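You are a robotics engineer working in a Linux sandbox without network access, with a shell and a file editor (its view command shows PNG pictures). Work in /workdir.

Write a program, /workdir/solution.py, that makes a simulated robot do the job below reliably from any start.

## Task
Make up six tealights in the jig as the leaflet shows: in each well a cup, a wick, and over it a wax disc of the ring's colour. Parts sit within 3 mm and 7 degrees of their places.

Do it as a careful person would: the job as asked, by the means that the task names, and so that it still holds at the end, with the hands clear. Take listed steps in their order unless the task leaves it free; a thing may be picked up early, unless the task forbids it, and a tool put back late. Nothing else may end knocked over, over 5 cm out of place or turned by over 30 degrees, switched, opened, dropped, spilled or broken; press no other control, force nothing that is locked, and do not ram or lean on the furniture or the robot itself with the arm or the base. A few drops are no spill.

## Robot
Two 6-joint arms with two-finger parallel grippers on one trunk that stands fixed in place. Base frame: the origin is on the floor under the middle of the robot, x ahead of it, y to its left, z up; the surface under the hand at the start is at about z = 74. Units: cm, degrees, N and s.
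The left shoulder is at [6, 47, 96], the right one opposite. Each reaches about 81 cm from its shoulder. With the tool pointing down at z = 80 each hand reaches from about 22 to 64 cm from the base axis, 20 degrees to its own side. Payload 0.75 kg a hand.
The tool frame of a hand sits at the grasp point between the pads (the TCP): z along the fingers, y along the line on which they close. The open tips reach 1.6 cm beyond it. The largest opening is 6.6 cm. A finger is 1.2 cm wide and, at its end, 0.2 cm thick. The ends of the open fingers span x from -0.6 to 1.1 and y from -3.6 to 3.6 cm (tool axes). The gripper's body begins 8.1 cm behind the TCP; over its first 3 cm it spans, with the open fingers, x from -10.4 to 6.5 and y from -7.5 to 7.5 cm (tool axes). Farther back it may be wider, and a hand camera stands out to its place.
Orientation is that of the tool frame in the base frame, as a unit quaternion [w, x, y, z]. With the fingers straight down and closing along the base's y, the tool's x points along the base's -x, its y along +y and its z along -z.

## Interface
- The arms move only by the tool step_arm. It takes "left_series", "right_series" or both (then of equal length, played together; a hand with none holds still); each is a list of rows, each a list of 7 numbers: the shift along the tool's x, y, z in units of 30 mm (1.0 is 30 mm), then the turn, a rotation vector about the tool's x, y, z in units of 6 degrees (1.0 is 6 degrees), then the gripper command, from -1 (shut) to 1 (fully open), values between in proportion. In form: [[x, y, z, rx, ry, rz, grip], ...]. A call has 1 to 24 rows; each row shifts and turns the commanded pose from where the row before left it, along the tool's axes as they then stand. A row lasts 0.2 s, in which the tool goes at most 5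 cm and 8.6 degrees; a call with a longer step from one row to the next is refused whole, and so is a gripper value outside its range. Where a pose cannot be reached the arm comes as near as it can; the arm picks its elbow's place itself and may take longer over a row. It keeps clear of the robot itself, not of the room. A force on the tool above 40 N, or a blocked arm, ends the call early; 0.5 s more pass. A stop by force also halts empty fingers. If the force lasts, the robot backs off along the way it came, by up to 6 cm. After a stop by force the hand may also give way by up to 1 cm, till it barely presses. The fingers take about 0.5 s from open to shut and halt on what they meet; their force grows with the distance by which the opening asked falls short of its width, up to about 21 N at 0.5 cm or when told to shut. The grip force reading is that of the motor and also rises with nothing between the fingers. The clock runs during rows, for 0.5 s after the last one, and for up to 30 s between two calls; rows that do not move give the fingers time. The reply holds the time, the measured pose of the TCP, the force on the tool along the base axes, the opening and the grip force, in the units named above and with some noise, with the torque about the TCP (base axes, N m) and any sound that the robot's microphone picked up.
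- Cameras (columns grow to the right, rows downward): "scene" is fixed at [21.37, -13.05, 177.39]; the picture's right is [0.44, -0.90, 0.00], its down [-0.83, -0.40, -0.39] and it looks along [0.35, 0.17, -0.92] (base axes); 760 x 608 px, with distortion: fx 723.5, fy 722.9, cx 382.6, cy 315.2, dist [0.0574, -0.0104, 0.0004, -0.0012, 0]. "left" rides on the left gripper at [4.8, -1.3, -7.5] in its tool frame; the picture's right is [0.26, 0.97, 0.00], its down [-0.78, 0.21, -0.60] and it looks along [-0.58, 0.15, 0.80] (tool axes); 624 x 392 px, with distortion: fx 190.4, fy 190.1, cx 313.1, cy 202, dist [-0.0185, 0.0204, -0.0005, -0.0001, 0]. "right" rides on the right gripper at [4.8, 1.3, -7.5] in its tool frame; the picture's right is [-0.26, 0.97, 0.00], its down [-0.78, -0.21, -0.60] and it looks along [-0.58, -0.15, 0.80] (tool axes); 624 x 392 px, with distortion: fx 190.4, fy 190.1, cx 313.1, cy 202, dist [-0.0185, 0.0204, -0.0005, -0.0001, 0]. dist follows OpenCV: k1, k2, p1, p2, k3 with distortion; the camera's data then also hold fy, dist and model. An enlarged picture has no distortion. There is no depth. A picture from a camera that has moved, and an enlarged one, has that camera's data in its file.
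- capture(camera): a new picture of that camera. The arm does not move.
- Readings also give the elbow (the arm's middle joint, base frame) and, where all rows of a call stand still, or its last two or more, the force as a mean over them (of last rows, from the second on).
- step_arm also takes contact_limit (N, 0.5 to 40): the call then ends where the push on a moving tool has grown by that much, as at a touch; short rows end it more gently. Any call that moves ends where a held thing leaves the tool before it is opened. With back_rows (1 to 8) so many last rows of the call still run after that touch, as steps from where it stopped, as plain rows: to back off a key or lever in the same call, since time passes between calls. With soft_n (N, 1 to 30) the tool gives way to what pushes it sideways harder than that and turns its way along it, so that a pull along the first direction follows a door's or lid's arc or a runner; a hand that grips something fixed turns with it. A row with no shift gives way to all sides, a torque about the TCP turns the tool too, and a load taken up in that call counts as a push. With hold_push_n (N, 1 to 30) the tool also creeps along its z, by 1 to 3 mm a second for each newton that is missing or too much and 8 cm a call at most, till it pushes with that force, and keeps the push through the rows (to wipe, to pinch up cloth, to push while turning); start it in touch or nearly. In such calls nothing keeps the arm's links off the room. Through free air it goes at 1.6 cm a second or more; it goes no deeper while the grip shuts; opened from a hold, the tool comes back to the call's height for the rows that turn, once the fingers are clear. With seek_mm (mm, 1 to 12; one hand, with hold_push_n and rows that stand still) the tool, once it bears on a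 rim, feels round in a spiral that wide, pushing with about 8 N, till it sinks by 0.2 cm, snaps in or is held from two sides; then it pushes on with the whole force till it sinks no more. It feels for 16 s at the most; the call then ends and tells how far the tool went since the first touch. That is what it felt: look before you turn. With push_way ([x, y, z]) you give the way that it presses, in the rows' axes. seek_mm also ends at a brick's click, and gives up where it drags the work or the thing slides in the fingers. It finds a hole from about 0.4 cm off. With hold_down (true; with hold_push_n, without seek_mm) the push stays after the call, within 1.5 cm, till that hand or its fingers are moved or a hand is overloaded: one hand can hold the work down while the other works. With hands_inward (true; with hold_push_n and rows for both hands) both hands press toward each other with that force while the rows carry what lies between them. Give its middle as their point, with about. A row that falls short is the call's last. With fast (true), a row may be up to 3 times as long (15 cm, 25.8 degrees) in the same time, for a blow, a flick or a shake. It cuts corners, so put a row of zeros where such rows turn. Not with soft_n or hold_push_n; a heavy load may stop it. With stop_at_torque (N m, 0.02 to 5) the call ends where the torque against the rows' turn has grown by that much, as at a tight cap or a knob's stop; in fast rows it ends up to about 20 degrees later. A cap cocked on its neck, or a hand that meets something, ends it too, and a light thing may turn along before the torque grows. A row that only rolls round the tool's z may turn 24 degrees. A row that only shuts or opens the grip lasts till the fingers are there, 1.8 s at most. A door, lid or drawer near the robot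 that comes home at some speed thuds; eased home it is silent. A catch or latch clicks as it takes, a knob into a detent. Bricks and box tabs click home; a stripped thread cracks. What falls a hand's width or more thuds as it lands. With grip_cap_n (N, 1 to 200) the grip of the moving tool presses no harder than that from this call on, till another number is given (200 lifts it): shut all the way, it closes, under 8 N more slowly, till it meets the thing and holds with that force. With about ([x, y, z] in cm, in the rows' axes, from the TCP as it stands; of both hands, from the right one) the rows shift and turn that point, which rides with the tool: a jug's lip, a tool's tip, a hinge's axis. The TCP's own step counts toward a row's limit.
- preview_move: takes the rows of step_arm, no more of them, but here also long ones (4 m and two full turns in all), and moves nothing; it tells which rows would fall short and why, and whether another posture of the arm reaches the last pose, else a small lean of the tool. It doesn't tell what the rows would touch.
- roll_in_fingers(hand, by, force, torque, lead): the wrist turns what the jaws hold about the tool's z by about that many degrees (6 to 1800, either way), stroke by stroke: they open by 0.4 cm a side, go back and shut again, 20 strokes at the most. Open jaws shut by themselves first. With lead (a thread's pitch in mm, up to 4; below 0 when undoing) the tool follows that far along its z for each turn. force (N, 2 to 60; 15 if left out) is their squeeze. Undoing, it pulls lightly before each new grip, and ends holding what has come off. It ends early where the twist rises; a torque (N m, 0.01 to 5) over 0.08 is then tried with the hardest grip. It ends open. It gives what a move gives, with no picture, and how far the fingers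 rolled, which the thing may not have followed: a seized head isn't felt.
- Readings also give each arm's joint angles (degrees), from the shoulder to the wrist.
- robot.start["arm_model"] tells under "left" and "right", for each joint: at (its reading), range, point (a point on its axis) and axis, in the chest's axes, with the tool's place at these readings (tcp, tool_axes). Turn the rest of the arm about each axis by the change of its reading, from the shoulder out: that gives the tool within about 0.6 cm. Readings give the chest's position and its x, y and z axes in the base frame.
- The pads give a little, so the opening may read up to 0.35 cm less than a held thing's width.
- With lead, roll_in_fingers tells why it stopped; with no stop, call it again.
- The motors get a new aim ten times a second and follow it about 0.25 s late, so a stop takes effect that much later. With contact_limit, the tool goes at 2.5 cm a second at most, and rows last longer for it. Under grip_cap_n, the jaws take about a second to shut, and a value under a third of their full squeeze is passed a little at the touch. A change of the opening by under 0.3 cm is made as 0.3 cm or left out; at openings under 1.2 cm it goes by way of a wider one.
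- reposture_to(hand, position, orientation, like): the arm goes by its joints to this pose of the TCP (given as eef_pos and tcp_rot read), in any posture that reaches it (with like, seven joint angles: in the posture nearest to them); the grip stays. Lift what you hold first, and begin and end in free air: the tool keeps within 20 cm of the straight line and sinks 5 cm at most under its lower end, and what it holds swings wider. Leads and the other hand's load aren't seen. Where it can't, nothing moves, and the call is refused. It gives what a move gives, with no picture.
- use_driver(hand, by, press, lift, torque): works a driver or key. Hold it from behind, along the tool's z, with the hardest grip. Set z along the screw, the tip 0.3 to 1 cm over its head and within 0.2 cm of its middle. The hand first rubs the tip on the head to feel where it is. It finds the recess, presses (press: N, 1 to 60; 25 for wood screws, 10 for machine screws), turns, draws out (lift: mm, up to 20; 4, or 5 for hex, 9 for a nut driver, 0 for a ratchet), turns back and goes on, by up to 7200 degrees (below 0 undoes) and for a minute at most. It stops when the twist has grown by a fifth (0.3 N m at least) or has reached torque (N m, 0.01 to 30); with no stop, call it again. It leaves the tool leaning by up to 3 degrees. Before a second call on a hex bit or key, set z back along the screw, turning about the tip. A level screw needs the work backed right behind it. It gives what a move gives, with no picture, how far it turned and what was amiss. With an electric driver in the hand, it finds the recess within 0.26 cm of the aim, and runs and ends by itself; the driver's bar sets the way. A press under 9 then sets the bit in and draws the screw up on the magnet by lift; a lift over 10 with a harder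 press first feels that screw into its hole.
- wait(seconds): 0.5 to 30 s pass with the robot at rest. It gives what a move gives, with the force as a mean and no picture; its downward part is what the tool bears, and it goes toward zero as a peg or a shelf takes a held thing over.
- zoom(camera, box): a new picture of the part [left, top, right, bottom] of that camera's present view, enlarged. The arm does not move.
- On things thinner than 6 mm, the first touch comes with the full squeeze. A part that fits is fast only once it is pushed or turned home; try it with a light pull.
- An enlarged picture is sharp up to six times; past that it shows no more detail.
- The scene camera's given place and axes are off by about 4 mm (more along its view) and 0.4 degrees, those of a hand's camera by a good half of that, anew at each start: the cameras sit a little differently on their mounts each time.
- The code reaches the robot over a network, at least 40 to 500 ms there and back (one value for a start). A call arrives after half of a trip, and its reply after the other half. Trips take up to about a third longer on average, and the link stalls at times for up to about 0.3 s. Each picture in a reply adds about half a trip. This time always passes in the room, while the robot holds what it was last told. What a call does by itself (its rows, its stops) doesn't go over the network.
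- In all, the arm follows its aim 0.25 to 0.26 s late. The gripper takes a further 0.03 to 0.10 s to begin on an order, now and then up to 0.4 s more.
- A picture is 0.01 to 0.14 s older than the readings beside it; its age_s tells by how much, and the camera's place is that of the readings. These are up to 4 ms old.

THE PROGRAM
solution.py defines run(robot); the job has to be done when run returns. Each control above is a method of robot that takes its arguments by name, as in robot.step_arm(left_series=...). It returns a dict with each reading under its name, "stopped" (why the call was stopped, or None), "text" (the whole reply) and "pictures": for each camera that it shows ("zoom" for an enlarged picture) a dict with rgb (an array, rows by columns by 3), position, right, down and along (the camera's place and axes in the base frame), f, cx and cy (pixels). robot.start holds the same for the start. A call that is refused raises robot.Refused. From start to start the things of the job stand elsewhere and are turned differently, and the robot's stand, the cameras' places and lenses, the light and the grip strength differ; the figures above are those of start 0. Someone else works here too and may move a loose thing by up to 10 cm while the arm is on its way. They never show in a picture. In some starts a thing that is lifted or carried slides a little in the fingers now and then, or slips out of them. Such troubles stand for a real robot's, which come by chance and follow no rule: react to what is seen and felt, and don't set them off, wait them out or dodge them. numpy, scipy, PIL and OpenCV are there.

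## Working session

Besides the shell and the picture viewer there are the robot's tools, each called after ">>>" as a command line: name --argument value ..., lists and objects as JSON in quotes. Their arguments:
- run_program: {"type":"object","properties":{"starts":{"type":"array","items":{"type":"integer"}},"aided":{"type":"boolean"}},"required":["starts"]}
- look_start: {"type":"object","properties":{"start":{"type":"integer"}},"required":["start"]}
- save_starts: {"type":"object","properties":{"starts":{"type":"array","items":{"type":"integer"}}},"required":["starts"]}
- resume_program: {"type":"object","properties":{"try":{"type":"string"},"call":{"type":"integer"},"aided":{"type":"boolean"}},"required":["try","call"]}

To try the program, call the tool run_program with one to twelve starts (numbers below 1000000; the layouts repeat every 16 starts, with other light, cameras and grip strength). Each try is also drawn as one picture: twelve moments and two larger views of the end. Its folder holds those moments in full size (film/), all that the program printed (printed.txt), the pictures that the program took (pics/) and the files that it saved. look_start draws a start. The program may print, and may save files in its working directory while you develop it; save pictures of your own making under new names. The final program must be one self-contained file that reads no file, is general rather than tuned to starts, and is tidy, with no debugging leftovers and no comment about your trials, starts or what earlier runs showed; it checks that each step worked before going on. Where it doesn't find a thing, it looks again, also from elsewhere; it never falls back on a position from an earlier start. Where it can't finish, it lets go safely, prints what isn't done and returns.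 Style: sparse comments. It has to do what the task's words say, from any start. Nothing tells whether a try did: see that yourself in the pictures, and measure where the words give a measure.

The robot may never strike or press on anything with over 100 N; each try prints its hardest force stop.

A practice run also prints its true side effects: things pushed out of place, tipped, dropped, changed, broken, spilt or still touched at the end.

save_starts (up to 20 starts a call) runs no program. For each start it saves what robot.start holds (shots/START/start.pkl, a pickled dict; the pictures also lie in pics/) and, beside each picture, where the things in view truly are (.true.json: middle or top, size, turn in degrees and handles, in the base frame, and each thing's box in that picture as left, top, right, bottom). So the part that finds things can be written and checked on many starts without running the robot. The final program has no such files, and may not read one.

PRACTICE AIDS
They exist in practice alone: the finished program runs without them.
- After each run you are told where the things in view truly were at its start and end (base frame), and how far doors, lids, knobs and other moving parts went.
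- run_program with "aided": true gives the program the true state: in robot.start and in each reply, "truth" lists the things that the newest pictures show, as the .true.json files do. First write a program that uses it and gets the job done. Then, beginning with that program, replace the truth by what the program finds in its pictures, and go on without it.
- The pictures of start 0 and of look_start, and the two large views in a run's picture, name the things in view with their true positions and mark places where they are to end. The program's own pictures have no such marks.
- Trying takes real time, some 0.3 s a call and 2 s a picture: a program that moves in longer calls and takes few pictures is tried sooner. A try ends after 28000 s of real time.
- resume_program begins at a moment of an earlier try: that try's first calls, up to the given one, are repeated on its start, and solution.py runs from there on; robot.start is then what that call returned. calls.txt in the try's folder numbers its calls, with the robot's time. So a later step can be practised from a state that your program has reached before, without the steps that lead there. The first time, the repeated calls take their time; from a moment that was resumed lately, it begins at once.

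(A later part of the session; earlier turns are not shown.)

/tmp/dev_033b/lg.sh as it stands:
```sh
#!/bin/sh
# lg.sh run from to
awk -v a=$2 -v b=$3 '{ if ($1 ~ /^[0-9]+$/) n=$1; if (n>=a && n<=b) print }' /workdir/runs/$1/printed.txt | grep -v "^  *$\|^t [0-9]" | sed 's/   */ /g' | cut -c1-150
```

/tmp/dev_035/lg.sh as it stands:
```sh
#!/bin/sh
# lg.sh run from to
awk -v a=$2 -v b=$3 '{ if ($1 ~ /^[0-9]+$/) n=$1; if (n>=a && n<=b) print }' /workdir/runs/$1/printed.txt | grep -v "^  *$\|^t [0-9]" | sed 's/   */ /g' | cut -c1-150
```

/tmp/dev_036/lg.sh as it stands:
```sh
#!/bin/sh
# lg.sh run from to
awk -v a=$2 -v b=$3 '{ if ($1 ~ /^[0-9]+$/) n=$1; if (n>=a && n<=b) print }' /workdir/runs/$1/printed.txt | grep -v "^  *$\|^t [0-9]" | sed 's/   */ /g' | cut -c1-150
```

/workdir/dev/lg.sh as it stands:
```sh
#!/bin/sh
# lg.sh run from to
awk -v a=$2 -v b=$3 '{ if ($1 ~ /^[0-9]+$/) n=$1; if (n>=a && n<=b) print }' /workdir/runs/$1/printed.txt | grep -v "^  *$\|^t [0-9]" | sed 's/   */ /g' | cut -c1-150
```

>>> run_program --starts '[26,28,29,30,31,16]'

```text
start 26: the program ran to its end; ended at 1974 s after 1003 calls; force stops 0; side effects: none; picture: runs/039_start26/film.png
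truly, at the start (base frame, cm): tealight jig middle [57.7, -7.4, 75.1], turned -176.0 degrees; tealight cup middle [66.5, 16.2, 75.6], turned 20.0 degrees; wick middle [68.4, 32.2, 75.7], turned 2.0 degrees; cream wax disc middle [55.8, -37.0, 75.5], turned 174.0 degrees; tealight cup middle [61.0, 35.7, 75.4], turned -12.0 degrees; wick middle [59.5, 23.7, 76.6], turned -178.0 degrees; red wax disc middle [58.6, -26.7, 75.5], turned -101.0 degrees; tealight cup middle [43.1, 11.8, 75.3], turned -43.0 degrees; wick middle [66.4, 27.9, 76.6], turned 63.0 degrees; green wax disc middle [66.2, -23.7, 75.5], turned 159.0 degrees; tealight cup middle [53.0, 30.0, 75.6], turned -99.0 degrees; wick middle [65.8, -18.1, 76.6], turned 144.0 degrees; red wax disc middle [49.0, -37.5, 75.5], turned 154.0 degrees; tealight cup middle [54.6, 17.6, 75.6], turned 126.0 degrees; wick middle [65.6, -33.2, 76.6], turned 73.0 degrees; green wax disc middle [49.2, -19.3, 75.5], turned -136.0 degrees
truly, at the end (base frame, cm): tealight jig middle [58.1, -7.4, 75.1], turned 178.0 degrees; tealight cup middle [64.5, -11.0, 76.3], turned -26.0 degrees; wick middle [64.7, -4.3, 77.4], turned -49.0 degrees; cream wax disc middle [64.7, -4.3, 76.3], turned -169.0 degrees; tealight cup middle [51.4, -10.4, 76.3], turned -128.0 degrees; wick middle [51.6, -4.0, 77.4], turned 94.0 degrees; red wax disc middle [64.5, -10.9, 76.3], turned -76.0 degrees; tealight cup middle [64.8, -4.4, 76.3], turned -43.0 degrees; wick middle [58.1, -4.2, 77.4], turned 8.0 degrees; green wax disc middle [51.6, -4.0, 76.3], turned -133.0 degrees; tealight cup middle [58.2, -4.2, 76.3], turned -160.0 degrees; wick middle [64.4, -10.9, 77.4], turned 147.0 degrees; red wax disc middle [58.1, -4.2, 76.3], turned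 -165.0 degrees; tealight cup middle [57.9, -10.7, 76.3], turned 78.0 degrees; wick middle [57.8, -10.7, 77.4], turned 106.0 degrees; green wax disc middle [57.9, -10.6, 76.3], turned -121.0 degrees
23] 5.60
 362  1922 stroke [32.69  1.2  76.2 ] [ 0.92 -0.4 ] 6.00 False from [42.58 -2.53 76.2 ] -5.51
 363  1941 stroke [38.57 -2.17 76.14] [ 0.9  -0.43] 5.25 False from [48.52 -4.83 76.14] -7.27
 364  1961 stroke [42.83 -6.59 76.13] [ 0.91 -0.42] 4.50 False from [53.12 -6.47 76.13] -7.07
                                                                                                                                                                                                                                                                                                                                                                                                                                                                                                                                                                                                                                                                                                                                                                                                                                                                                                                                                                                                                                                                                                                                                                                                                                                                                                                                                                                                                                                                                                                                                                                                                                                                                                                                                                                                                                                                                                                                                                                      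                                                                                          
t 1971 placed 18 events: 224 STOPPED stopped in row 9 (righ; 224 stopped in row 9 (right hand): the held thing left the tool; the commanded pose is now the measured one; 306 the right hand is held up; 309 SA

start 28: the program ran to its end; ended at 1453 s after 930 calls; force stops 0; side effects: none; picture: runs/039_start28/film.png
truly, at the start (base frame, cm): tealight jig middle [48.7, 5.0, 75.1], turned 9.0 degrees; tealight cup middle [47.9, 35.6, 75.6], turned 82.0 degrees; wick middle [62.0, 20.8, 76.6], turned -32.0 degrees; cream wax disc middle [67.6, -13.9, 75.5], turned -17.0 degrees; tealight cup middle [46.9, 28.7, 75.6], turned 82.0 degrees; wick middle [53.6, 34.2, 76.6], turned 117.0 degrees; red wax disc middle [47.0, -11.2, 75.5], turned 177.0 degrees; tealight cup middle [40.9, 16.9, 75.2], turned 90.0 degrees; wick middle [54.9, 40.9, 74.4], turned 138.0 degrees; green wax disc middle [46.3, -32.0, 75.5], turned 77.0 degrees; tealight cup middle [68.8, 32.1, 75.3], turned 100.0 degrees; wick middle [65.8, -20.3, 76.6], turned 32.0 degrees; red wax disc middle [67.7, -32.1, 75.1], turned 125.0 degrees; tealight cup middle [45.7, 20.2, 75.6], turned 154.0 degrees; wick middle [62.1, -26.8, 76.6], turned 178.0 degrees; green wax disc middle [61.2, -15.4, 75.5], turned -64.0 degrees
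truly, at the end (base frame, cm): tealight jig middle [48.3, 5.5, 75.1], turned 14.0 degrees; tealight cup middle [41.2, 7.0, 76.3], turned 37.0 degrees; wick middle [53.8, 10.2, 77.4], turned -50.0 degrees; cream wax disc middle [53.8, 10.2, 76.3], turned 60.0 degrees; tealight cup middle [47.5, 8.6, 76.3], turned 49.0 degrees; wick middle [41.2, 7.1, 77.4], turned 91.0 degrees; red wax disc middle [49.0, 2.3, 76.3], turned -157.0 degrees; tealight cup middle [53.9, 10.3, 76.3], turned 109.0 degrees; wick middle [47.4, 8.6, 77.4], turned 90.0 degrees; green wax disc middle [47.4, 8.6, 76.3], turned 114.0 degrees; tealight cup middle [55.4, 3.9, 76.3], turned 82.0 degrees; wick middle [55.4, 4.0, 77.4], turned 89.0 degrees; red wax disc middle [41.2, 7.0, 76.3], turned -135.0 degrees; tealight cup middle [42.7, 0.7, 76.3], turned 141.0 degrees; wick middle [49.0, 2.3, 77.4], turned -135.0 degrees; green wax disc middle [55.4, 3.9, 76.3], turned -7.0 degrees
 1381     settle [-0.7 -0.3 -0.2] (0.12, 0.08, 3) [-6.5, -10.2, 3.7]
 356  1388 SEATED 4 <gdisc [41.3  -1.22 75.75] t0@107 s0.41> off [ 0.02  0.19 -0.02]
 357  1410 stroke [24.57 -3.21 76.22] [0.9  0.44] 6.00 False from [34.27  0.96 76.22] 8.11
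 358  1427 stroke [30.24 -2.17 76.23] [0.86 0.51] 6.00 False from [39.6   2.73 76.23] 12.49
 359  1443 stroke [34.33  7.68 76.24] [ 1.   -0.08] 3.75 False from [45.22  6.04 76.24] 13.51
                                                                                                                                                                                                                                                                                                                                                                                                                                                                                                                                                                                                                                                                                                                                                                                                                                                                                                                                                                                                                                                                                                                                                                                                                                                                                                                                                                                                                                                                                                                                                                                                                                                                                                                                                                                                                                                                                                                                                                                                                                                                                
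t 1452 placed 18 events: 134 NS 4; 138 NS 4; 188 SA; 313 SA; 341 SA

start 29: the program ran to its end; ended at 1473 s after 919 calls; force stops 0; side effects: none; picture: runs/039_start29/film.png
truly, at the start (base frame, cm): tealight jig middle [51.4, 2.4, 75.1], turned 165.0 degrees; tealight cup middle [47.2, 34.9, 75.6], turned 88.0 degrees; wick middle [66.0, 34.3, 76.6], turned 142.0 degrees; cream wax disc middle [45.6, -21.7, 75.5], turned 169.0 degrees; tealight cup middle [47.0, 27.9, 75.6], turned 88.0 degrees; wick middle [55.0, 33.4, 76.6], turned 84.0 degrees; red wax disc middle [52.8, -12.3, 75.5], turned 18.0 degrees; tealight cup middle [48.2, 22.0, 75.6], turned -163.0 degrees; wick middle [65.3, 37.9, 76.6], turned -40.0 degrees; green wax disc middle [60.8, -22.6, 75.5], turned -109.0 degrees; tealight cup middle [56.6, 39.1, 75.5], turned 28.0 degrees; wick middle [67.0, -15.2, 76.6], turned 143.0 degrees; red wax disc middle [49.4, -33.6, 75.5], turned -79.0 degrees; tealight cup middle [66.7, 20.7, 75.6], turned 122.0 degrees; wick middle [55.1, -25.2, 76.6], turned -61.0 degrees; green wax disc middle [66.5, -27.1, 75.5], turned -53.0 degrees
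truly, at the end (base frame, cm): tealight jig middle [52.1, 1.8, 75.1], turned 172.0 degrees; tealight cup middle [52.5, 5.0, 76.3], turned 60.0 degrees; wick middle [58.9, 4.2, 77.4], turned 107.0 degrees; cream wax disc middle [45.0, -0.6, 76.3], turned 179.0 degrees; tealight cup middle [45.9, 5.9, 76.3], turned 57.0 degrees; wick middle [45.9, 5.9, 77.4], turned 56.0 degrees; red wax disc middle [52.4, 5.0, 76.3], turned 45.0 degrees; tealight cup middle [45.1, -0.6, 76.3], turned 176.0 degrees; wick middle [52.4, 5.1, 77.4], turned -72.0 degrees; green wax disc middle [51.5, -1.4, 76.3], turned -73.0 degrees; tealight cup middle [51.6, -1.4, 76.3], turned -56.0 degrees; wick middle [58.0, -2.3, 77.4], turned -171.0 degrees; red wax disc middle [58.1, -2.3, 76.3], turned -93.0 degrees; tealight cup middle [58.2, -2.3, 76.3], turned 112.0 degrees; wick middle [51.5, -1.4, 77.4], turned 12.0 degrees; green wax disc middle [45.9, 5.8, 76.3], turned 14.0 degrees
t
 353  1413 stroke [23.04 -3.11 76.19] [1.   0.07] 6.00 False from [34.27 -0.24 76.19] -14.11
 354  1432 stroke [27.24 -2.82 76.21] [0.98 0.19] 6.00 False from [37.86  0.09 76.21] -6.78
 355  1448 stroke [33.02 -1.26 76.22] [0.96 0.29] 6.00 False from [43.28  1.26 76.22] -1.34
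 356  1464 stroke [38.7   8.17 76.2 ] [0.95 0.32] 3.75 False from [48.95  2.74 76.2 ] 0.48
                                                                                                                                                                                                                                                                                                                                                                                                                                                                                                                                                                                                                                                                                                                                                                                                                                                                                                                                                                                                                                                                                                                                                                                                                                                                                                                                                                                                                                                                                                                                                                                                                                                                                                                                                                                                                                                                                                                                                                                                                                                                                
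t 1472 placed 18 events: 60 the cup is not in the fingers as it was; 62 no cup there; 337 SA; 353 STOPPED the left hand fell sho

start 30: the program ran to its end; ended at 1368 s after 882 calls; force stops 0; side effects: none; picture: runs/039_start30/film.png
truly, at the start (base frame, cm): tealight jig middle [49.7, 6.1, 75.1], turned -5.0 degrees; tealight cup middle [55.9, 27.2, 75.6], turned 99.0 degrees; wick middle [68.8, 33.4, 75.7], turned -75.0 degrees; cream wax disc middle [67.3, -17.6, 75.5], turned -7.0 degrees; tealight cup middle [49.0, 27.0, 75.6], turned -99.0 degrees; wick middle [61.5, 25.1, 76.6], turned -52.0 degrees; red wax disc middle [48.2, -14.1, 75.5], turned -91.0 degrees; tealight cup middle [49.4, 17.4, 75.4], turned 90.0 degrees; wick middle [65.0, 32.3, 76.6], turned 81.0 degrees; green wax disc middle [53.2, -30.6, 75.5], turned -79.0 degrees; tealight cup middle [57.7, 41.0, 75.3], turned 40.0 degrees; wick middle [53.1, -24.7, 76.6], turned 175.0 degrees; red wax disc middle [54.1, -10.5, 75.5], turned 74.0 degrees; tealight cup middle [61.2, 17.4, 75.5], turned 78.0 degrees; wick middle [61.7, -24.9, 76.6], turned -134.0 degrees; green wax disc middle [60.7, -31.6, 75.5], turned -66.0 degrees
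truly, at the end (base frame, cm): tealight jig middle [49.8, 6.7, 75.1], turned 1.0 degrees; tealight cup middle [56.2, 10.1, 76.3], turned 72.0 degrees; wick middle [56.2, 10.1, 77.4], turned -118.0 degrees; cream wax disc middle [56.1, 10.1, 76.3], turned 83.0 degrees; tealight cup middle [43.0, 9.8, 76.3], turned -129.0 degrees; wick middle [43.0, 9.8, 77.4], turned -151.0 degrees; red wax disc middle [49.8, 3.3, 76.3], turned -83.0 degrees; tealight cup middle [49.6, 10.0, 76.3], turned 110.0 degrees; wick middle [49.5, 10.0, 77.4], turned 43.0 degrees; green wax disc middle [56.3, 3.6, 76.3], turned -40.0 degrees; tealight cup middle [56.4, 3.6, 76.3], turned -52.0 degrees; wick middle [43.2, 3.2, 77.4], turned 177.0 degrees; red wax disc middle [43.0, 9.8, 76.3], turned 153.0 degrees; tealight cup middle [49.8, 3.4, 76.3], turned 75.0 degrees; wick middle [49.8, 3.4, 77.4], turned -96.0 degrees; green wax disc middle [49.6, 10.0, 76.3], turned -16.0 degrees
[-6.4, -8.8, -2.0]
 344  1296     settle [ 0.1 -0.9 -0.1] (0.12, 0.08, 3) [-1.6, 0.2, 4.0]
 346  1303 SEATED 5 <cdisc [38.9   4.78 75.72] t0@-131 s0.60> off [-0.07 -0.12 -0.05]
 347  1326 stroke [22.57 -3.35 76.21] [0.94 0.35] 6.00 False from [32.57  1.25 76.21] 2.59
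 348  1342 stroke [28.07 -0.47 76.18] [0.91 0.42] 6.00 False from [37.86  3.52 76.18] 7.05
 349  1359 stroke [33.17  5.88 76.2 ] [0.89 0.45] 6.00 False from [43.46  6.08 76.2 ] 8.85
                                                                                                                                                                                                                                                                                                                                                                                                                                                                                                                                                                                                                                                                                                                                                                                                                                                                                                                                                                                                                                                                                                                                                                                                                                                                                                                                                                                                                                                                                                                                                                                                                                                                                                                                                                                                                                                                                                                                                                                                                                                                                
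t 1367 placed 18 events: 56 no cup there; 331 SA

start 31: the program ran to its end; ended at 1492 s after 945 calls; force stops 0; side effects: none; picture: runs/039_start31/film.png
truly, at the start (base frame, cm): tealight jig middle [48.3, 9.3, 75.1], turned 10.0 degrees; tealight cup middle [48.8, 39.9, 75.6], turned 113.0 degrees; wick middle [52.5, 47.3, 74.4], turned 3.0 degrees; cream wax disc middle [68.5, -21.0, 75.4], turned 99.0 degrees; tealight cup middle [67.3, 34.8, 75.6], turned -168.0 degrees; wick middle [59.0, 39.6, 76.6], turned 51.0 degrees; red wax disc middle [46.0, -6.8, 75.4], turned 39.0 degrees; tealight cup middle [67.4, 22.0, 75.3], turned -89.0 degrees; wick middle [49.8, 26.1, 76.6], turned -125.0 degrees; green wax disc middle [58.4, -8.0, 75.5], turned 11.0 degrees; tealight cup middle [54.5, 41.0, 75.6], turned 90.0 degrees; wick middle [66.5, -15.0, 76.6], turned 55.0 degrees; red wax disc middle [47.9, -25.2, 75.5], turned -91.0 degrees; tealight cup middle [67.3, 28.3, 75.6], turned -62.0 degrees; green wax disc middle [67.1, -9.5, 75.5], turned 109.0 degrees; tealight cup middle [52.6, 32.7, 75.6], turned -30.0 degrees
truly, at the end (base frame, cm): tealight jig middle [48.4, 9.3, 75.1], turned 16.0 degrees; tealight cup middle [41.2, 10.6, 76.3], turned 55.0 degrees; wick middle [41.2, 10.6, 77.4], turned 107.0 degrees; cream wax disc middle [53.8, 14.2, 76.3], turned 177.0 degrees; tealight cup middle [42.9, 4.3, 76.3], turned 111.0 degrees; wick middle [53.8, 14.2, 77.4], turned 9.0 degrees; red wax disc middle [49.2, 6.1, 76.3], turned 35.0 degrees; tealight cup middle [55.6, 7.9, 76.3], turned -97.0 degrees; wick middle [47.4, 12.4, 77.4], turned -170.0 degrees; green wax disc middle [47.4, 12.4, 76.3], turned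 41.0 degrees; tealight cup middle [53.9, 14.2, 76.3], turned 46.0 degrees; wick middle [55.6, 7.9, 77.4], turned 76.0 degrees; red wax disc middle [41.2, 10.6, 76.3], turned -80.0 degrees; tealight cup middle [49.3, 6.1, 76.3], turned -102.0 degrees; wick middle [42.9, 4.3, 77.4], turned 97.0 degrees; green wax disc middle [55.6, 8.0, 76.3], turned 180.0 degrees
2, 12) [-3.7, -3.7, -1.5]
 331  1415     settle [-0.4  0.2 -0. ] (0.12, 0.08, 3) [6.8, 5.5, -0.3]
 333  1423 SEATED 4 <gdisc [42.21 -0.17 75.77] t0@-25 s0.38> off [ 0.02  0.13 -0.01]
 334  1448 stroke [25.93 -4.65 76.23] [0.82 0.57] 6.00 False from [34.89  0.95 76.23] 16.89
 335  1465 stroke [30.13 -2.06 76.2 ] [0.81 0.59] 6.00 False from [38.99  3.7  76.2 ] 17.89
 336  1482 stroke [34.48  4.04 76.18] [0.8  0.61] 4.50 False from [44.11  7.4  76.18] 19.26
                                                                                                                                                                                                                                                                                                                                                                                                                                                                                                                                                                                                                                                                                                                                                                                                                                                                                                                                                                                                                                                                                                                                                                                                                                                                                                                                                                                                                                                                                                                                                                                                                                       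                                                                                                                                                                                                                                                                                                                                                                                                                                         
t 1491 placed 18 events: 148 SA; 302 SA

start 16: the program ran to its end; ended at 1786 s after 1047 calls; force stops 0; side effects: none; picture: runs/039_start16/film.png
truly, at the start (base frame, cm): tealight jig middle [51.5, 10.4, 75.1], turned 149.0 degrees; tealight cup middle [49.9, 42.9, 75.6], turned -16.0 degrees; wick middle [51.6, 28.5, 76.6], turned 142.0 degrees; cream wax disc middle [65.7, -9.0, 75.5], turned -43.0 degrees; tealight cup middle [68.1, 40.0, 75.4], turned 56.0 degrees; wick middle [59.3, 34.8, 76.6], turned -136.0 degrees; red wax disc middle [68.6, -26.6, 75.2], turned -125.0 degrees; tealight cup middle [47.3, 27.0, 75.6], turned 90.0 degrees; wick middle [62.1, 30.3, 76.6], turned 153.0 degrees; green wax disc middle [53.2, -26.4, 75.5], turned 153.0 degrees; tealight cup middle [56.3, 46.0, 75.3], turned -52.0 degrees; wick middle [59.0, -12.1, 76.6], turned 144.0 degrees; red wax disc middle [60.5, -26.9, 75.5], turned 160.0 degrees; tealight cup middle [67.9, 28.3, 75.5], turned 71.0 degrees; wick middle [56.6, -9.0, 76.6], turned -58.0 degrees; green wax disc middle [51.9, -7.9, 75.5], turned 34.0 degrees
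truly, at the end (base frame, cm): tealight jig middle [50.4, 10.3, 75.1], turned 141.0 degrees; tealight cup middle [43.2, 11.8, 76.3], turned -68.0 degrees; wick middle [43.1, 11.8, 77.4], turned 136.0 degrees; cream wax disc middle [57.5, 8.6, 76.3], turned 80.0 degrees; tealight cup middle [53.4, 3.6, 76.3], turned -19.0 degrees; wick middle [52.3, 12.8, 77.4], turned -174.0 degrees; red wax disc middle [52.3, 12.8, 76.3], turned -25.0 degrees; tealight cup middle [52.4, 12.8, 76.3], turned 52.0 degrees; wick middle [48.2, 7.6, 77.4], turned 106.0 degrees; green wax disc middle [48.2, 7.7, 76.3], turned -162.0 degrees; tealight cup middle [48.2, 7.7, 76.3], turned -156.0 degrees; wick middle [47.2, 16.9, 77.4], turned -168.0 degrees; red wax disc middle [53.3, 3.6, 76.3], turned -146.0 degrees; tealight cup middle [47.3, 16.9, 76.3], turned -47.0 degrees; wick middle [57.4, 8.6, 77.4], turned -38.0 degrees; green wax disc middle [47.2, 16.9, 76.3], turned 70.0 degrees
79  1.43 76.21] -42.48
 415  1740 stroke [33.06  0.99 76.2 ] [0.89 0.45] 6.00 False from [37.96  5.84 76.2 ] -45.35
 416  1758 stroke [32.06 11.29 76.21] [ 0.94 -0.33] 6.00 False from [43.51  9.45 76.21] -37.53
 417  1775 stroke [39.87  4.86 76.14] [0.72 0.69] 3.75 False from [48.51  8.08 76.14] -28.02
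                                                                                                                                                                                                                                                                                                                                                                                                                                                                                                                                                                                                                                                                                                                                                                                                                                                                                                                                                                                                                                                                                                                                                                                                                                                                                                                                                                                                                                                                                                                                                                                                                                                                                                                                                                                                                                                                                                                                                                                                                                                                                
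t 1784 placed 18 events: 85 NS 1; 90 the cup is not in the fingers as it was; 92 no cup there; 119 NS 1; 130 NS 1; 176 NS 1; 181 the cup is not in the fingers as it was; 183 no cup there; 382 SA
```

```bash
cd /workdir; sh dev/lg.sh 039_start16 72 135 | cut -c1-125;  sh dev/lg.sh 039_start16 172 215 | cut -c1-125
```

```text
 72 380 ident <cup [50.01 42.67 74.81] t0@-145 s0.70> hover -0.09
 73 380 grasp left tilt 0 beta 0 [ 0.08 -1.8 2.3 ] q [ -2. 45. -88. -2. 45. 3.] room [0.58]
 73 389 settle [ 0.1 -0. 0.6] (0.1, 0.06, 6) [-7.0, 0.1, -0.6]
 75 397 held [ 0.32 -1.77 2.52] beta 1 d [0.26 0.03 0.16] 1.6 deg s0.68 w 0.08
 78 405 held [ 0.31 -1.74 2.5 ] beta 2 d [-0.02 0.03 -0.02] 2.3 deg s0.63 w 0.08
 80 405 jig d [-0.02 -0.02 0.01] 0.03 deg q0.69
 80 413 settle [-0.1 0.2 -0.1] (0.06, 0.15, 10) [4.1, -6.5, -0.9]
 80 415 settle [-0.1 0.6 0.3] (0.12, 0.1, 3) [-0.2, 2.4, 7.6]
 82 423 SEATED 0 <cup [26.65 3.5 75.54] t2@122 s0.69> off [ 0. 0.1 -0.03]
 85 428 NOT SEATED 1 <cup [31.17 8.29 75.62] t10@141 s0.56> off [-0.03 0.08 0.05]
 86 428 ident <cup [31.11 8.46 76.19] t18@101 s0.54> hover 0.07
 87 428 grasp left tilt 13 beta 8 [-0.13 1.8 2.37] q [-55. 48. -92. -17. 37. -2.] room [0.61]
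 87 436 settle [ 0.4 -0.3 0.3] (0.1, 0.06, 6) [-0.6, 0.0, -2.0]
 89 443 held [0.65 1.78 2.85] beta 15 d [ 0.76 -0.02 0.45] 6.6 deg s0.24 w 0.00
the cup is not in the fingers as it was
 90 454 settle [ 0.9 -0.1 0.8] (0.3, 0.08, 4) [-4.8, 4.8, 2.4]
no cup there
 112 468 survey [33.76 1.42 76.2 ] -42.51 [4, 6, 6] [5, 6, 6]
 119 527 NOT SEATED 1 <cup [31.12 8.27 75.68] t9@128 s0.55> off [-0.07 0.05 0.12]
 120 527 ident <cup [31.08 8.24 75.65] t11@141 s0.56> hover -0.26
 121 527 grasp left tilt 6 beta 7 [-0.13 -1.8 2.37] q [-57. 45. -85. 5. 45. 8.] room [0.4]
 121 536 settle [-0.1 -0.1 0.2] (0.1, 0.06, 6) [-0.1, 0.4, -1.4]
 123 544 held [ 0.67 -1.85 2.78] beta 7 d [ 0.79 -0.05 0.39] 0.5 deg s0.30 w 0.00
 126 549 held [ 1.08 -1.86 2.93] beta 7 d [ 0.4 -0.01 0.14] 0.2 deg s0.33 w 0.00
 128 549 jig d [ 0.02 -0.03 0.01] -0.01 deg q0.75
 128 556 settle [-0.5 0.2 -0.6] (0.06, 0.15, 10) [1.4, -2.6, 3.0]
 128 560 settle [ 0.3 -0.6 0.7] (0.12, 0.1, 3) [-4.7, 6.0, -1.5]
 130 568 NOT SEATED 1 <cup [31.2 8.23 75.56] t7@134 s0.51> off [-0. 0.01 -0.01]
 131 568 ident <cup [30.95 8.36 75.36] t0@-173 s0.50> hover -0.19
 134 575 ident <cup [47.35 26.77 74.93] t0@-162 s0.69> hover 0.03
 135 575 grasp left tilt 0 beta 0 [ 0.08 -1.8 2.3 ] q [-23. 43. -83. -2. 48. -1.] room [0.58]
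 135 584 settle [-0.4 0.7 0.4] (0.1, 0.06, 6) [-5.8, 3.4, -2.3]
 173 721 SEATED 5 <cup [40.76 -0.49 75.64] t1@-170 s0.66> off [-0.07 0.09 0.1 ]
 176 727 NOT SEATED 1 <cup [31.09 8.3 75.69] t8@130 s0.51> off [-0.06 0.04 0.14]
 177 727 ident <cup [31.2 8.55 75.85] t0@31 s0.50> hover 0.30
 178 727 grasp left tilt 7 beta 7 [ 0.29 -1.8 2.52] q [-54. 47. -90. -2. 38. 6.] room [0.08]
 178 735 settle [-0.5 0.1 0.1] (0.1, 0.06, 6) [-5.4, 6.5, 2.2]
 180 742 held [ 0.89 -1.82 2.86] beta 1 d [ 0.64 -0.02 0.31] 6.2 deg s0.22 w 0.00
the cup is not in the fingers as it was
 181 755 settle [ 1.1 -1.1 0.1] (0.3, 0.08, 4) [-4.2, 3.8, -1.3]
no cup there
 203 770 survey [33.75 1.42 76.2 ] -42.50 [1, 6, 6] [2, 6, 6]
 207 821 ident <cup [67.87 39.69 74.49] t24@0 s0.66> hover -0.24
 208 821 grasp left tilt 14 beta 38 [ 1.11 -1.8 2.2 ] q [ -5. 20. -39. 0. 55. -5.] room [1.28]
 208 834 settle [-1.5 0.3 -1.6] (0.1, 0.06, 6) [-6.5, 0.0, -0.5]
 210 842 held [ 0.93 -1.77 2.14] beta 33 d [-0. 0.03 0.06] 4.8 deg s0.55 w 0.20
 213 852 held [ 0.94 -1.76 2.11] beta 33 d [ 0.01 0.01 -0.03] 0.1 deg s0.62 w 0.20
 215 852 jig d [-0.03 0.04 -0.03] 0.03 deg q0.76
 215 857 settle [ 0.3 -0.3 1.1] (0.06, 0.15, 10) [-5.2, 6.5, -0.1]
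 215 859 settle [-0.1 -0.5 0.7] (0.12, 0.1, 3) [1.7, -1.3, 3.9]
```

```bash
cd /workdir && sh dev/lg.sh 039_start28 122 150 | cut -c1-125; echo; sh dev/lg.sh 039_start29 54 64 | cut -c1-125; sh dev/lg.sh 039_start29 83 88 | cut -c1-125; echo; sh dev/lg.sh 039_start26 293 312 | cut -c1-125
```

```text
 124 497 ident <cup [68.28 32.17 74.51] t19@-10 s0.60> hover -0.08
 125 497 grasp left tilt 19 beta 38 [1.11 1.8 2.2 ] q [-13. 17. -34. -7. 54. 11.] room [0.83]
 125 506 settle [-0.2 -0.1 0.3] (0.1, 0.06, 6) [-10.1, 2.5, 2.4]
 127 514 held [1.13 1.81 2.22] beta 37 d [ 0.03 0.01 -0.03] 0.2 deg s0.58 w 0.19
 130 521 held [1.13 1.79 2.17] beta 37 d [ 0.01 -0.02 -0.04] 0.9 deg s0.72 w 0.19
 132 521 jig d [ 0.01 0.01 -0. ] 0.07 deg q0.79
 132 526 settle [-0.1 -0.1 -0.4] (0.06, 0.15, 10) [1.4, -2.3, -1.4]
 132 532 settle [ 0.6 -0.5 1.7] (0.12, 0.1, 3) [-0.9, 2.5, 0.6]
 134 539 NOT SEATED 4 <cup [41.25 -1.32 75.65] t2@-4 s0.32> off [-0.01 0.02 0.07]
 135 539 ident <cup [41.68 -1.49 75.94] t13@153 s0.76> hover -0.02
 138 552 NOT SEATED 4 <cup [41.28 -1.35 75.45] t4@-2 s0.39> off [ 0.05 -0. -0.13]
 139 552 ident <cup [41.71 -1.52 75.87] t14@155 s0.71> hover -0.13
 140 552 grasp right tilt 16 beta 7 [0.29 1.8 2.37] q [ 56. 27. -51. -18. 55. 1.] room [0.57]
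 140 562 settle [-0.6 -0.7 -0.4] (0.1, 0.06, 6) [-5.0, -7.3, -1.6]
 142 568 held [0.46 1.79 2.41] beta 7 d [ 0.27 -0.01 0.06] 0.7 deg s0.62 w 0.12
 145 574 held [0.46 1.78 2.41] beta 7 d [ 0. -0.01 -0. ] 0.4 deg s0.59 w 0.12
 147 574 jig d [ 0.02 -0.01 -0.03] -0.07 deg q0.74
 147 580 settle [-0. -0.1 -0.4] (0.06, 0.15, 10) [3.9, 4.7, -1.1]
 147 582 settle [-0.3 -0.3 0.4] (0.12, 0.1, 3) [1.1, 1.3, 6.1]
 149 589 SEATED 4 <cup [41.31 -1.39 75.53] t2@-115 s0.73> off [-0. -0.05 -0.02]

 54 291 cal right 10 [ 40. 37. -65. 38. 67. 52.] rms mm 0.12 deg 0.05
 56 305 ident <cup [46.82 35.41 75. ] t0@168 s0.50> hover 0.10
 57 305 grasp left tilt 0 beta 0 [ 0.08 -1.8 2.3 ] q [-15. 46. -89. 2. 48. -1.] room [0.58]
 57 317 settle [1.7 0.1 0.8] (0.1, 0.06, 6) [-4.8, 1.5, -0.9]
 59 324 held [ 0.62 -1.8 2.58] beta 0 d [ 0.38 -0. 0.21] 0.1 deg s0.07 w 0.00
the cup is not in the fingers as it was
 60 334 settle [ 1.5 -1.3 0.6] (0.3, 0.08, 4) [-5.2, 7.0, 2.4]
no cup there
 85 392 ident <cup [46.64 28.39 74.92] t0@-157 s0.71> hover 0.02
 86 392 grasp left tilt 0 beta 0 [ 0.08 -1.8 2.3 ] q [-23. 42. -83. 2. 51. -1.] room [0.58]
 86 398 settle [-0.1 1. -0.1] (0.1, 0.06, 6) [0.2, 1.3, 2.4]
 88 405 held [ 0.24 -1.8 2.36] beta 0 d [ 0.21 -0. 0.08] 0.3 deg s0.67 w 0.13

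 295 1507 ident <cdisc [ 55.32 -37.01 74.87] t0@163 s0.92> hover -0.03
 296 1507 grasp right tilt 8 beta 8 [ 0.2 -0. 2.18] q [ 11. 39. -76. 2. 44. -8.] room [0.38]
 296 1519 settle [-0.3 -0.4 0.1] (0.1, 0.06, 6) [-1.2, -0.4, -0.5]
 298 1528 held [ 0.25 -0.02 2.26] beta 8 d [ 0.13 -0.02 0.06] 1.4 deg s0.79 w 3.31
 303 1544 held [ 0.24 -0.02 2.3 ] beta 8 d [-0.01 -0. 0.03] 0.1 deg s0.66 w 3.31
 305 1544 jig d [ 0.02 -0.02 0.01] 0.05 deg q0.70
 305 1544 SEATED 5 <wick [39.73 3.7 75.69] t0@6 s0.56> off [ 0.03 0.05 -0. ]
the right hand is held up
 306 1588 settle [ 0.4 1.1 -0.3] (0.3, 0.08, 4) [3.9, 3.1, -0.1]
 308 1598 ident <cdisc [ 31.9 -17.67 74.01] t0@156 s0.86> hover 0.01
 309 1598 set aside
 311 1605 survey [33.9 -1.01 76.2 ] 11.78 [0, 0, 3] [0, 0, 3]
```

```bash
cd /workdir && ls && wc -l dev/p?_*.py && cat dev/p6_job.py
```

```text
__pycache__
build.sh
dev
pics
runs
shots
solution.py
start0
  127 dev/p1_geom.py
  223 dev/p2_arm.py
  217 dev/p3_see.py
  248 dev/p4_parts.py
  319 dev/p5_plan.py
  264 dev/p6_job.py
  349 dev/p7_do.py
 1747 total


# ---------------------------------------------------------------- the job

class Lost(Exception):
    """A thing is not where it was expected, or cannot be handled there."""


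class Bench:
    """What is known of the work place, and the ways of looking at it."""
    HOVER = TABLE + 7.2

    def __init__(self, robot):
        self.arms, self.busy = [Arm(robot, side) for side in ('left', 'right')], None
        self.scene, self.jig, self.table = Scene(robot), Jig(), None
        self.loose, self.doubted, self.colours, self.searched_in_vain = [], [], [], []
        self.stacks, self.latest = [{} for _ in Jig.WELLS], None

    @property
    def placed(self):
        return [part.carried(self.jig.p, self.jig.R) for stack in self.stacks for part in stack.values()]

    def use(self, arm):
        if self.busy not in (None, arm):
            self.busy.park()
        self.busy = arm

    def nearest_arm(self, p):
        return min(self.arms, key=lambda arm: norm(p - arm.chain.shoulder))

    def lookout(self, arm, target, height):
        """The handiest pose at that height over the target in which the tool points at it, or as near it as can be."""
        for shortfall in range(0, 20, 2):
            aim = target + shortfall * unit((arm.chain.shoulder - target) * [1, 1, 0])
            R = leans(arm, aim)
            p = aim + R[..., 2] * height / R[:, 2:, 2]
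            cost = strain(arm, p, R) + 10 * np.maximum(1 - self.table.room(p, R, [OPEN]), 0)
            if cost.min() < 20:
                return p[cost.argmin()], R[cost.argmin()]
        raise Lost('a place is out of reach')

    def fit_jig(self, view, p, R, extra=(), **options):
        for part in [part.carried(p, R) for stack in self.stacks for part in stack.values()] + list(extra):
            view = view.without(part.surface(), 0.1)
        return self.jig.fit([view], p, R, **options)

    def find_jig(self):
        """Find the jig with the scene camera, which the first sight of it also sets level."""
        self.use(None)
        middle, first = np.array([46, 0, TABLE]), self.jig.p is None
        view = self.scene.look(cube(middle, np.array([28, 30, 0])))
        p, R, _ = self.jig.search(view, middle, 22, rad(np.arange(-90, 90, 1.5)) + (0 if first else self.jig.yaw))
        view = self.scene.look(cube(p, np.array([11, 11, 0])))
        p, R, quality = self.fit_jig(view, p, R)
        if quality < 0.25:
            raise Lost('the jig is not in sight')
        if first:
            rings = (p + Jig.WELLS @ R.T)[:, None] + 2.45 * heading(np.arange(24) * np.pi / 12)
            redness = np.median(-np.diff(np.log(view.colour(rings) + 5))[..., 0], 1)
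            self.white = np.median(redness)
            self.colours = [colour_name(value - self.white) for value in redness]
            p, R = self.scene.level(p, R, Jig.TOP)
        self.jig.place(np.r_[p[:2], Jig.TOP], R)

    def sight_jig(self, arm, reach, twist):
        """The jig's pose as the hand camera sees it, and that view."""
        view = arm.look(self.jig.bounds(1 + reach / 2))
        p, R, spans = self.jig.p, self.jig.R, (0.4, 0.25, 0.12, 0.06, 0.04)
        if reach:
            p, R, _ = self.jig.search(view, p, reach, self.jig.yaw + rad(np.arange(-twist, twist + 1)))
            spans = (0.8, 0.6) + spans
        p, R, quality = self.fit_jig(view, p, R, spans=spans)
        return (p, R, view) if quality > 0.3 else None

    def calibrate(self, arm, count):
        """Fit the arm's model to views of the jig from postures that differ widely."""
        self.use(arm)
        self.beware()
        arm.sightings, arm.opening = [], OPEN
        R = (leans(arm, self.jig.p, 36)[:, None] @ about(2, rad([-90, -45, 0, 45, 90]))).reshape(-1, 3, 3)
        p = self.jig.p - 10 * R[..., 2]
        cost = np.where(self.table.room(p, R, [OPEN]) > 3, strain(arm, p, R), np.inf)
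        q, k = arm.solve(p, R) * [2, 2, 2, 1, 1, 0.5], cost.argmin()
        novelty = np.where(cost < cost[k] + 0.25 * count, np.inf, 0)
        for _ in range(2 * count):
            arm.travel(p[k], R[k])
            sight = self.sight_jig(arm, 4 if len(arm.sightings) < 3 else 2, 8)
            if sight:
                place, axes, view = sight
                spin = self.jig.R @ axes.T
                arm.sightings.append((arm.q, self.jig.p + spin @ (view.position - place), spin @ view.axes))
                arm.calibrate()
            if len(arm.sightings) == count:
                return
            novelty = np.minimum(novelty, norm(q - q[k], axis=1))
            k = novelty.argmax()
        raise Lost('the hand camera does not find the jig')

    def sift(self, view, centre, reach, axes):
        """The parts that a view shows near the centre. Upright ones are sought apart: many lines pass for a wick."""
        found = []
        for shape in axes:
            guesses = match(shape, axes[shape][:1], [view], centre, reach, int(0.7 * reach)) \
                + match(shape, axes[shape][1:], [view], centre, reach, int((2.5 if shape is WICK else 0.7) * reach))
            for guess in guesses:
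                part = self.table.rest(guess, view.position)
                if guess.score < (0.4 if shape is WICK else 0.15) or not self.table.may_hold(part.p):
                    continue
                part = self.table.rest(refine(part, [view], stiffness=(4, 4, 400, 30, 30, 30)), view.position)
                if part.score > 0.35 and plausible(part, view, self.table.on_mat(part)):
                    found.append(self.coloured(part, view))
        return found

    def well_under(self, part):
        distance = norm((self.jig.wells - part.middle)[:, :2], axis=1)
        return distance.argmin() if distance.min() < 2.6 else None

    def coloured(self, part, view):
        if part.shape is DISC:
            return replace(part, colour=colour_name(np.median(-np.diff(face(part, view))[:, 0]) - self.white))
        return part

    def adopt(self, found):
        """Keep the likeliest sightings, as many of each kind as are still to be placed."""
        found = [replace(part, score=part.score - 0.15 * self.doubts(part.middle))
                 for part in found if not self.accounted(part)]
        found = distinct([part for part in found if part.score > 0.22] + self.loose)
        self.loose = [part for shape in SHAPES for part in
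                      [part for part in found if part.shape is shape][:len(self.lacking(shape))]]

    def doubts(self, p):
        """How often something has gone wrong at this point."""
        return sum(norm(p - spot) < 1.5 for spot in self.doubted)

    def accounted(self, part):
        """Whether a sighting is only that of something already placed, or of the well itself."""
        well = self.well_under(part)
        if well is None:
            return False
        if part.shape is WICK and part.tilt > 12:
            return part.score < 0.5
        return part.shape in self.stacks[well] or part.score < 0.55 or (
            part.shape is DISC and WICK not in self.stacks[well] and part.middle[2] < Jig.TOP + 0.5)

    def lacking(self, shape):
        return [well for well, stack in enumerate(self.stacks) if shape not in stack]

    def missing(self, shape):
        """Whether fewer parts of this kind are surely in sight than are still to be placed."""
        return sum(part.shape is shape and part.score > 0.45 for part in self.loose) < len(self.lacking(shape))

    def survey(self):
        """Find the jig and, if any is unaccounted for, the parts."""
        self.find_jig()
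        if self.table is None:
            self.table = Table(self.scene.look(cube(np.array([52, 0, TABLE]), np.array([24, 56, 0]))), self.jig)
        if any(map(self.missing, SHAPES)):
            centres = [np.array([x, y, TABLE + 1.5]) for x, y in product((31, 48, 65), np.arange(-42.5, 45, 17))]
            self.adopt([part for centre in centres for part in
                        self.sift(self.scene.look(cube(centre, np.array([11, 11, 1.5]))), centre, 12.5, USUAL)])

    def wanted(self, shape):
        """Each loose part of this kind with each well that it could go into."""
        return [(part, well) for part in self.loose for well in self.lacking(shape)
                if part.shape is shape and part.colour in ('', self.colours[well])]

    def search(self, shape):
        """Go over the table with the hand cameras, from where a part was last handled, till none is missing."""
        spots = [np.array([x, y, TABLE + 1.5]) for x, y in product(range(24, 75, 10), range(-50, 51, 10))]
        spots = sorted([*self.jig.wells, *filter(self.table.may_hold, spots)], key=lambda p: norm(p - self.latest))
        axes = {shape: np.vstack([RESTING[shape], LEANING[shape]])}
        self.beware()
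        for centre in [part.middle for part in self.loose if part.shape is shape and part.score <= 0.45] + spots:
            arm = self.nearest_arm(centre + [0, 15 * np.sign(self.latest[1]), 0])
            self.use(arm)
            arm.opening = OPEN
            arm.travel(*self.lookout(arm, centre, 11), 86)
            found = self.sift(arm.look(cube(centre, np.array([9, 9, 1]))), centre, 7.5, axes)
            self.adopt([part for part in found if part.score - self.table.oddness(part) > 0.5])
            if self.wanted(shape) and not self.missing(shape):
                return
        self.searched_in_vain.append(shape)
        raise Lost(f'a {shape.name} is not in sight')

    def identify(self, part, views):
        """The part's pose as the views show it, near where it was."""
        shape, well, fits = part.shape, self.well_under(part), []
        in_cup = well is not None and CUP in self.stacks[well] and shape is WICK
        for axes, count, gives in ((RESTING[shape], 3, (1e6, 10)), (LEANING[shape], 6, (10,))):
            guesses = match(shape, axes, views, part.middle, 2.5, count, in_cup)
            if count == 3:
                guesses += [self.table.rest(match(shape, axes, [view], part.middle, 2.5, 1, in_cup)[0], view.position)
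                            for view in views]
            guesses += [guess.flipped() for guess in guesses if shape is DISC]
            fits += [refine(guess, views, (0.2, 0.15, 0.1, 0.06), (4, 4, 4, give, give, 10))
                     for guess, give in product(guesses, gives)]
        fits = [fit for fit in fits if fit.score > 0.35 and self.table.hover(fit) > -0.5
                and any(plausible(fit, view, self.table.on_mat(fit)) for view in views)]
        if not fits:
            self.doubted.append(part.middle)
            raise Lost(f'no {shape.name} there')
        best = max(fits, key=lambda fit: self.merit(fit, views))
        return replace(best, colour=part.colour, score=max(best.score, 0.5))

    def merit(self, part, views):
        ends = np.mean([ends_show(part, view) for view in views]) if part.shape is WICK else 1
        return part.score - 0.3 * (1 - ends) - self.table.oddness(part)

    def look_twice(self, arm, part, p, R):
        """Views of a part past the open fingers, from two places to either side of the pose."""
        self.table.beware(self.table.heights(self.loose + self.placed + [part]))
        side = unit(R[:, 1] * [1, 1, 0])
        steps = np.array(list(product(np.arange(-7, 8), (-4, -2.5, -1, 0.5, 2), (0, 2))))
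        places, turned = p + steps @ [side, np.cross(UP, side), UP], np.tile(R, (len(steps), 1, 1))
        seen = arm.sight.shows((np.vstack([part.surface()[::3], cube(part.middle, 1.3)]) - places[:, None]) @ R)
        cost = 10 * (1 - seen.mean(1)) + 0.02 * dot(steps, steps) + 0.2 * abs(steps[:, 1] + 1) \
            + 5 * np.maximum(1 - self.table.room(places, turned, [OPEN]), 0) + 100 * ~arm.reaches(places, R)
        cost = cost + cost[:, None] + 0.6 * np.maximum(7 - abs(steps[:, 0] - steps[:, :1]), 0)
        arm.opening, views = OPEN, []
        for place in sorted(places[list(np.unravel_index(cost.argmin(), cost.shape))], key=lambda a: -norm(a - p)):
            self.go(arm, place, R)
            views.append(arm.look(cube(part.middle, 3.2)))
        return views

    def go(self, arm, p, R):
        """Move on at hovering height, or higher for a long way or a turn."""
        here, turned = arm.pose()
        arm.travel(p, R, self.HOVER + 3 * (norm(here - p) > 10 or norm(rotvec(R @ turned.T)) > 0.3))

    def seat(self, shape, well):
        """The part as it is to sit in the well: a wick or disc goes by the cup."""
        centre = self.stacks[well][CUP].p if CUP in self.stacks[well] else Jig.WELLS[well]
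        return Part(shape, np.r_[centre[:2], shape.seat - Jig.DEPTH], np.eye(3)).carried(self.jig.p, self.jig.R)

    def claim(self, part, views):
        """Count the part as placed if the views show it seated in the well under it."""
        shape, well = part.shape, self.well_under(part)
        if well is None or len(self.stacks[well]) != SHAPES.index(shape) or part.colour not in ('', self.colours[well]):
            return False
        seat = replace(self.seat(shape, well), in_cup=shape is not CUP, colour=part.colour)
        if shape is DISC:
            stem = self.stacks[well][WICK].carried(self.jig.p, self.jig.R).p + np.outer([1.35, WICK.height], UP)
            views = [view.without(stem, 0.13) for view in views]
        stiffness = (4, 4, 1e3 if shape is WICK else 4) + (1e5 if shape is DISC else 10,) * 3
        fit = refine(seat, views, (0.2, 0.12, 0.08, 0.06), stiffness)
        offset = fit.middle - seat.middle
        if fit.score < (0.4 if shape is CUP else 0.25) or fit.tilt > 5 or max(norm(offset[:2]), abs(offset[2])) > 0.22:
            return False
        self.stacks[well][shape] = fit.relative(self.jig.p, self.jig.R)
        return True

    def audit(self):
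        """Strike out the tealights that the scene camera does not show."""
        self.find_jig()
        view = self.scene.look(self.jig.bounds(1))
        for stack, colour in zip(self.stacks, self.colours):
            if DISC in stack and self.coloured(stack[DISC].carried(self.jig.p, self.jig.R), view).colour != colour:
                del stack[DISC]

    def beware(self, well=None, shift=0.0):
        """Set the obstacles for the hand, but for the wick of that well."""
        placed = [part.carried(self.jig.p, self.jig.R) for k, stack in enumerate(self.stacks)
                  for part in stack.values() if k != well or part.shape is CUP]
        self.table.beware(self.table.heights(self.loose + placed) + shift)
```

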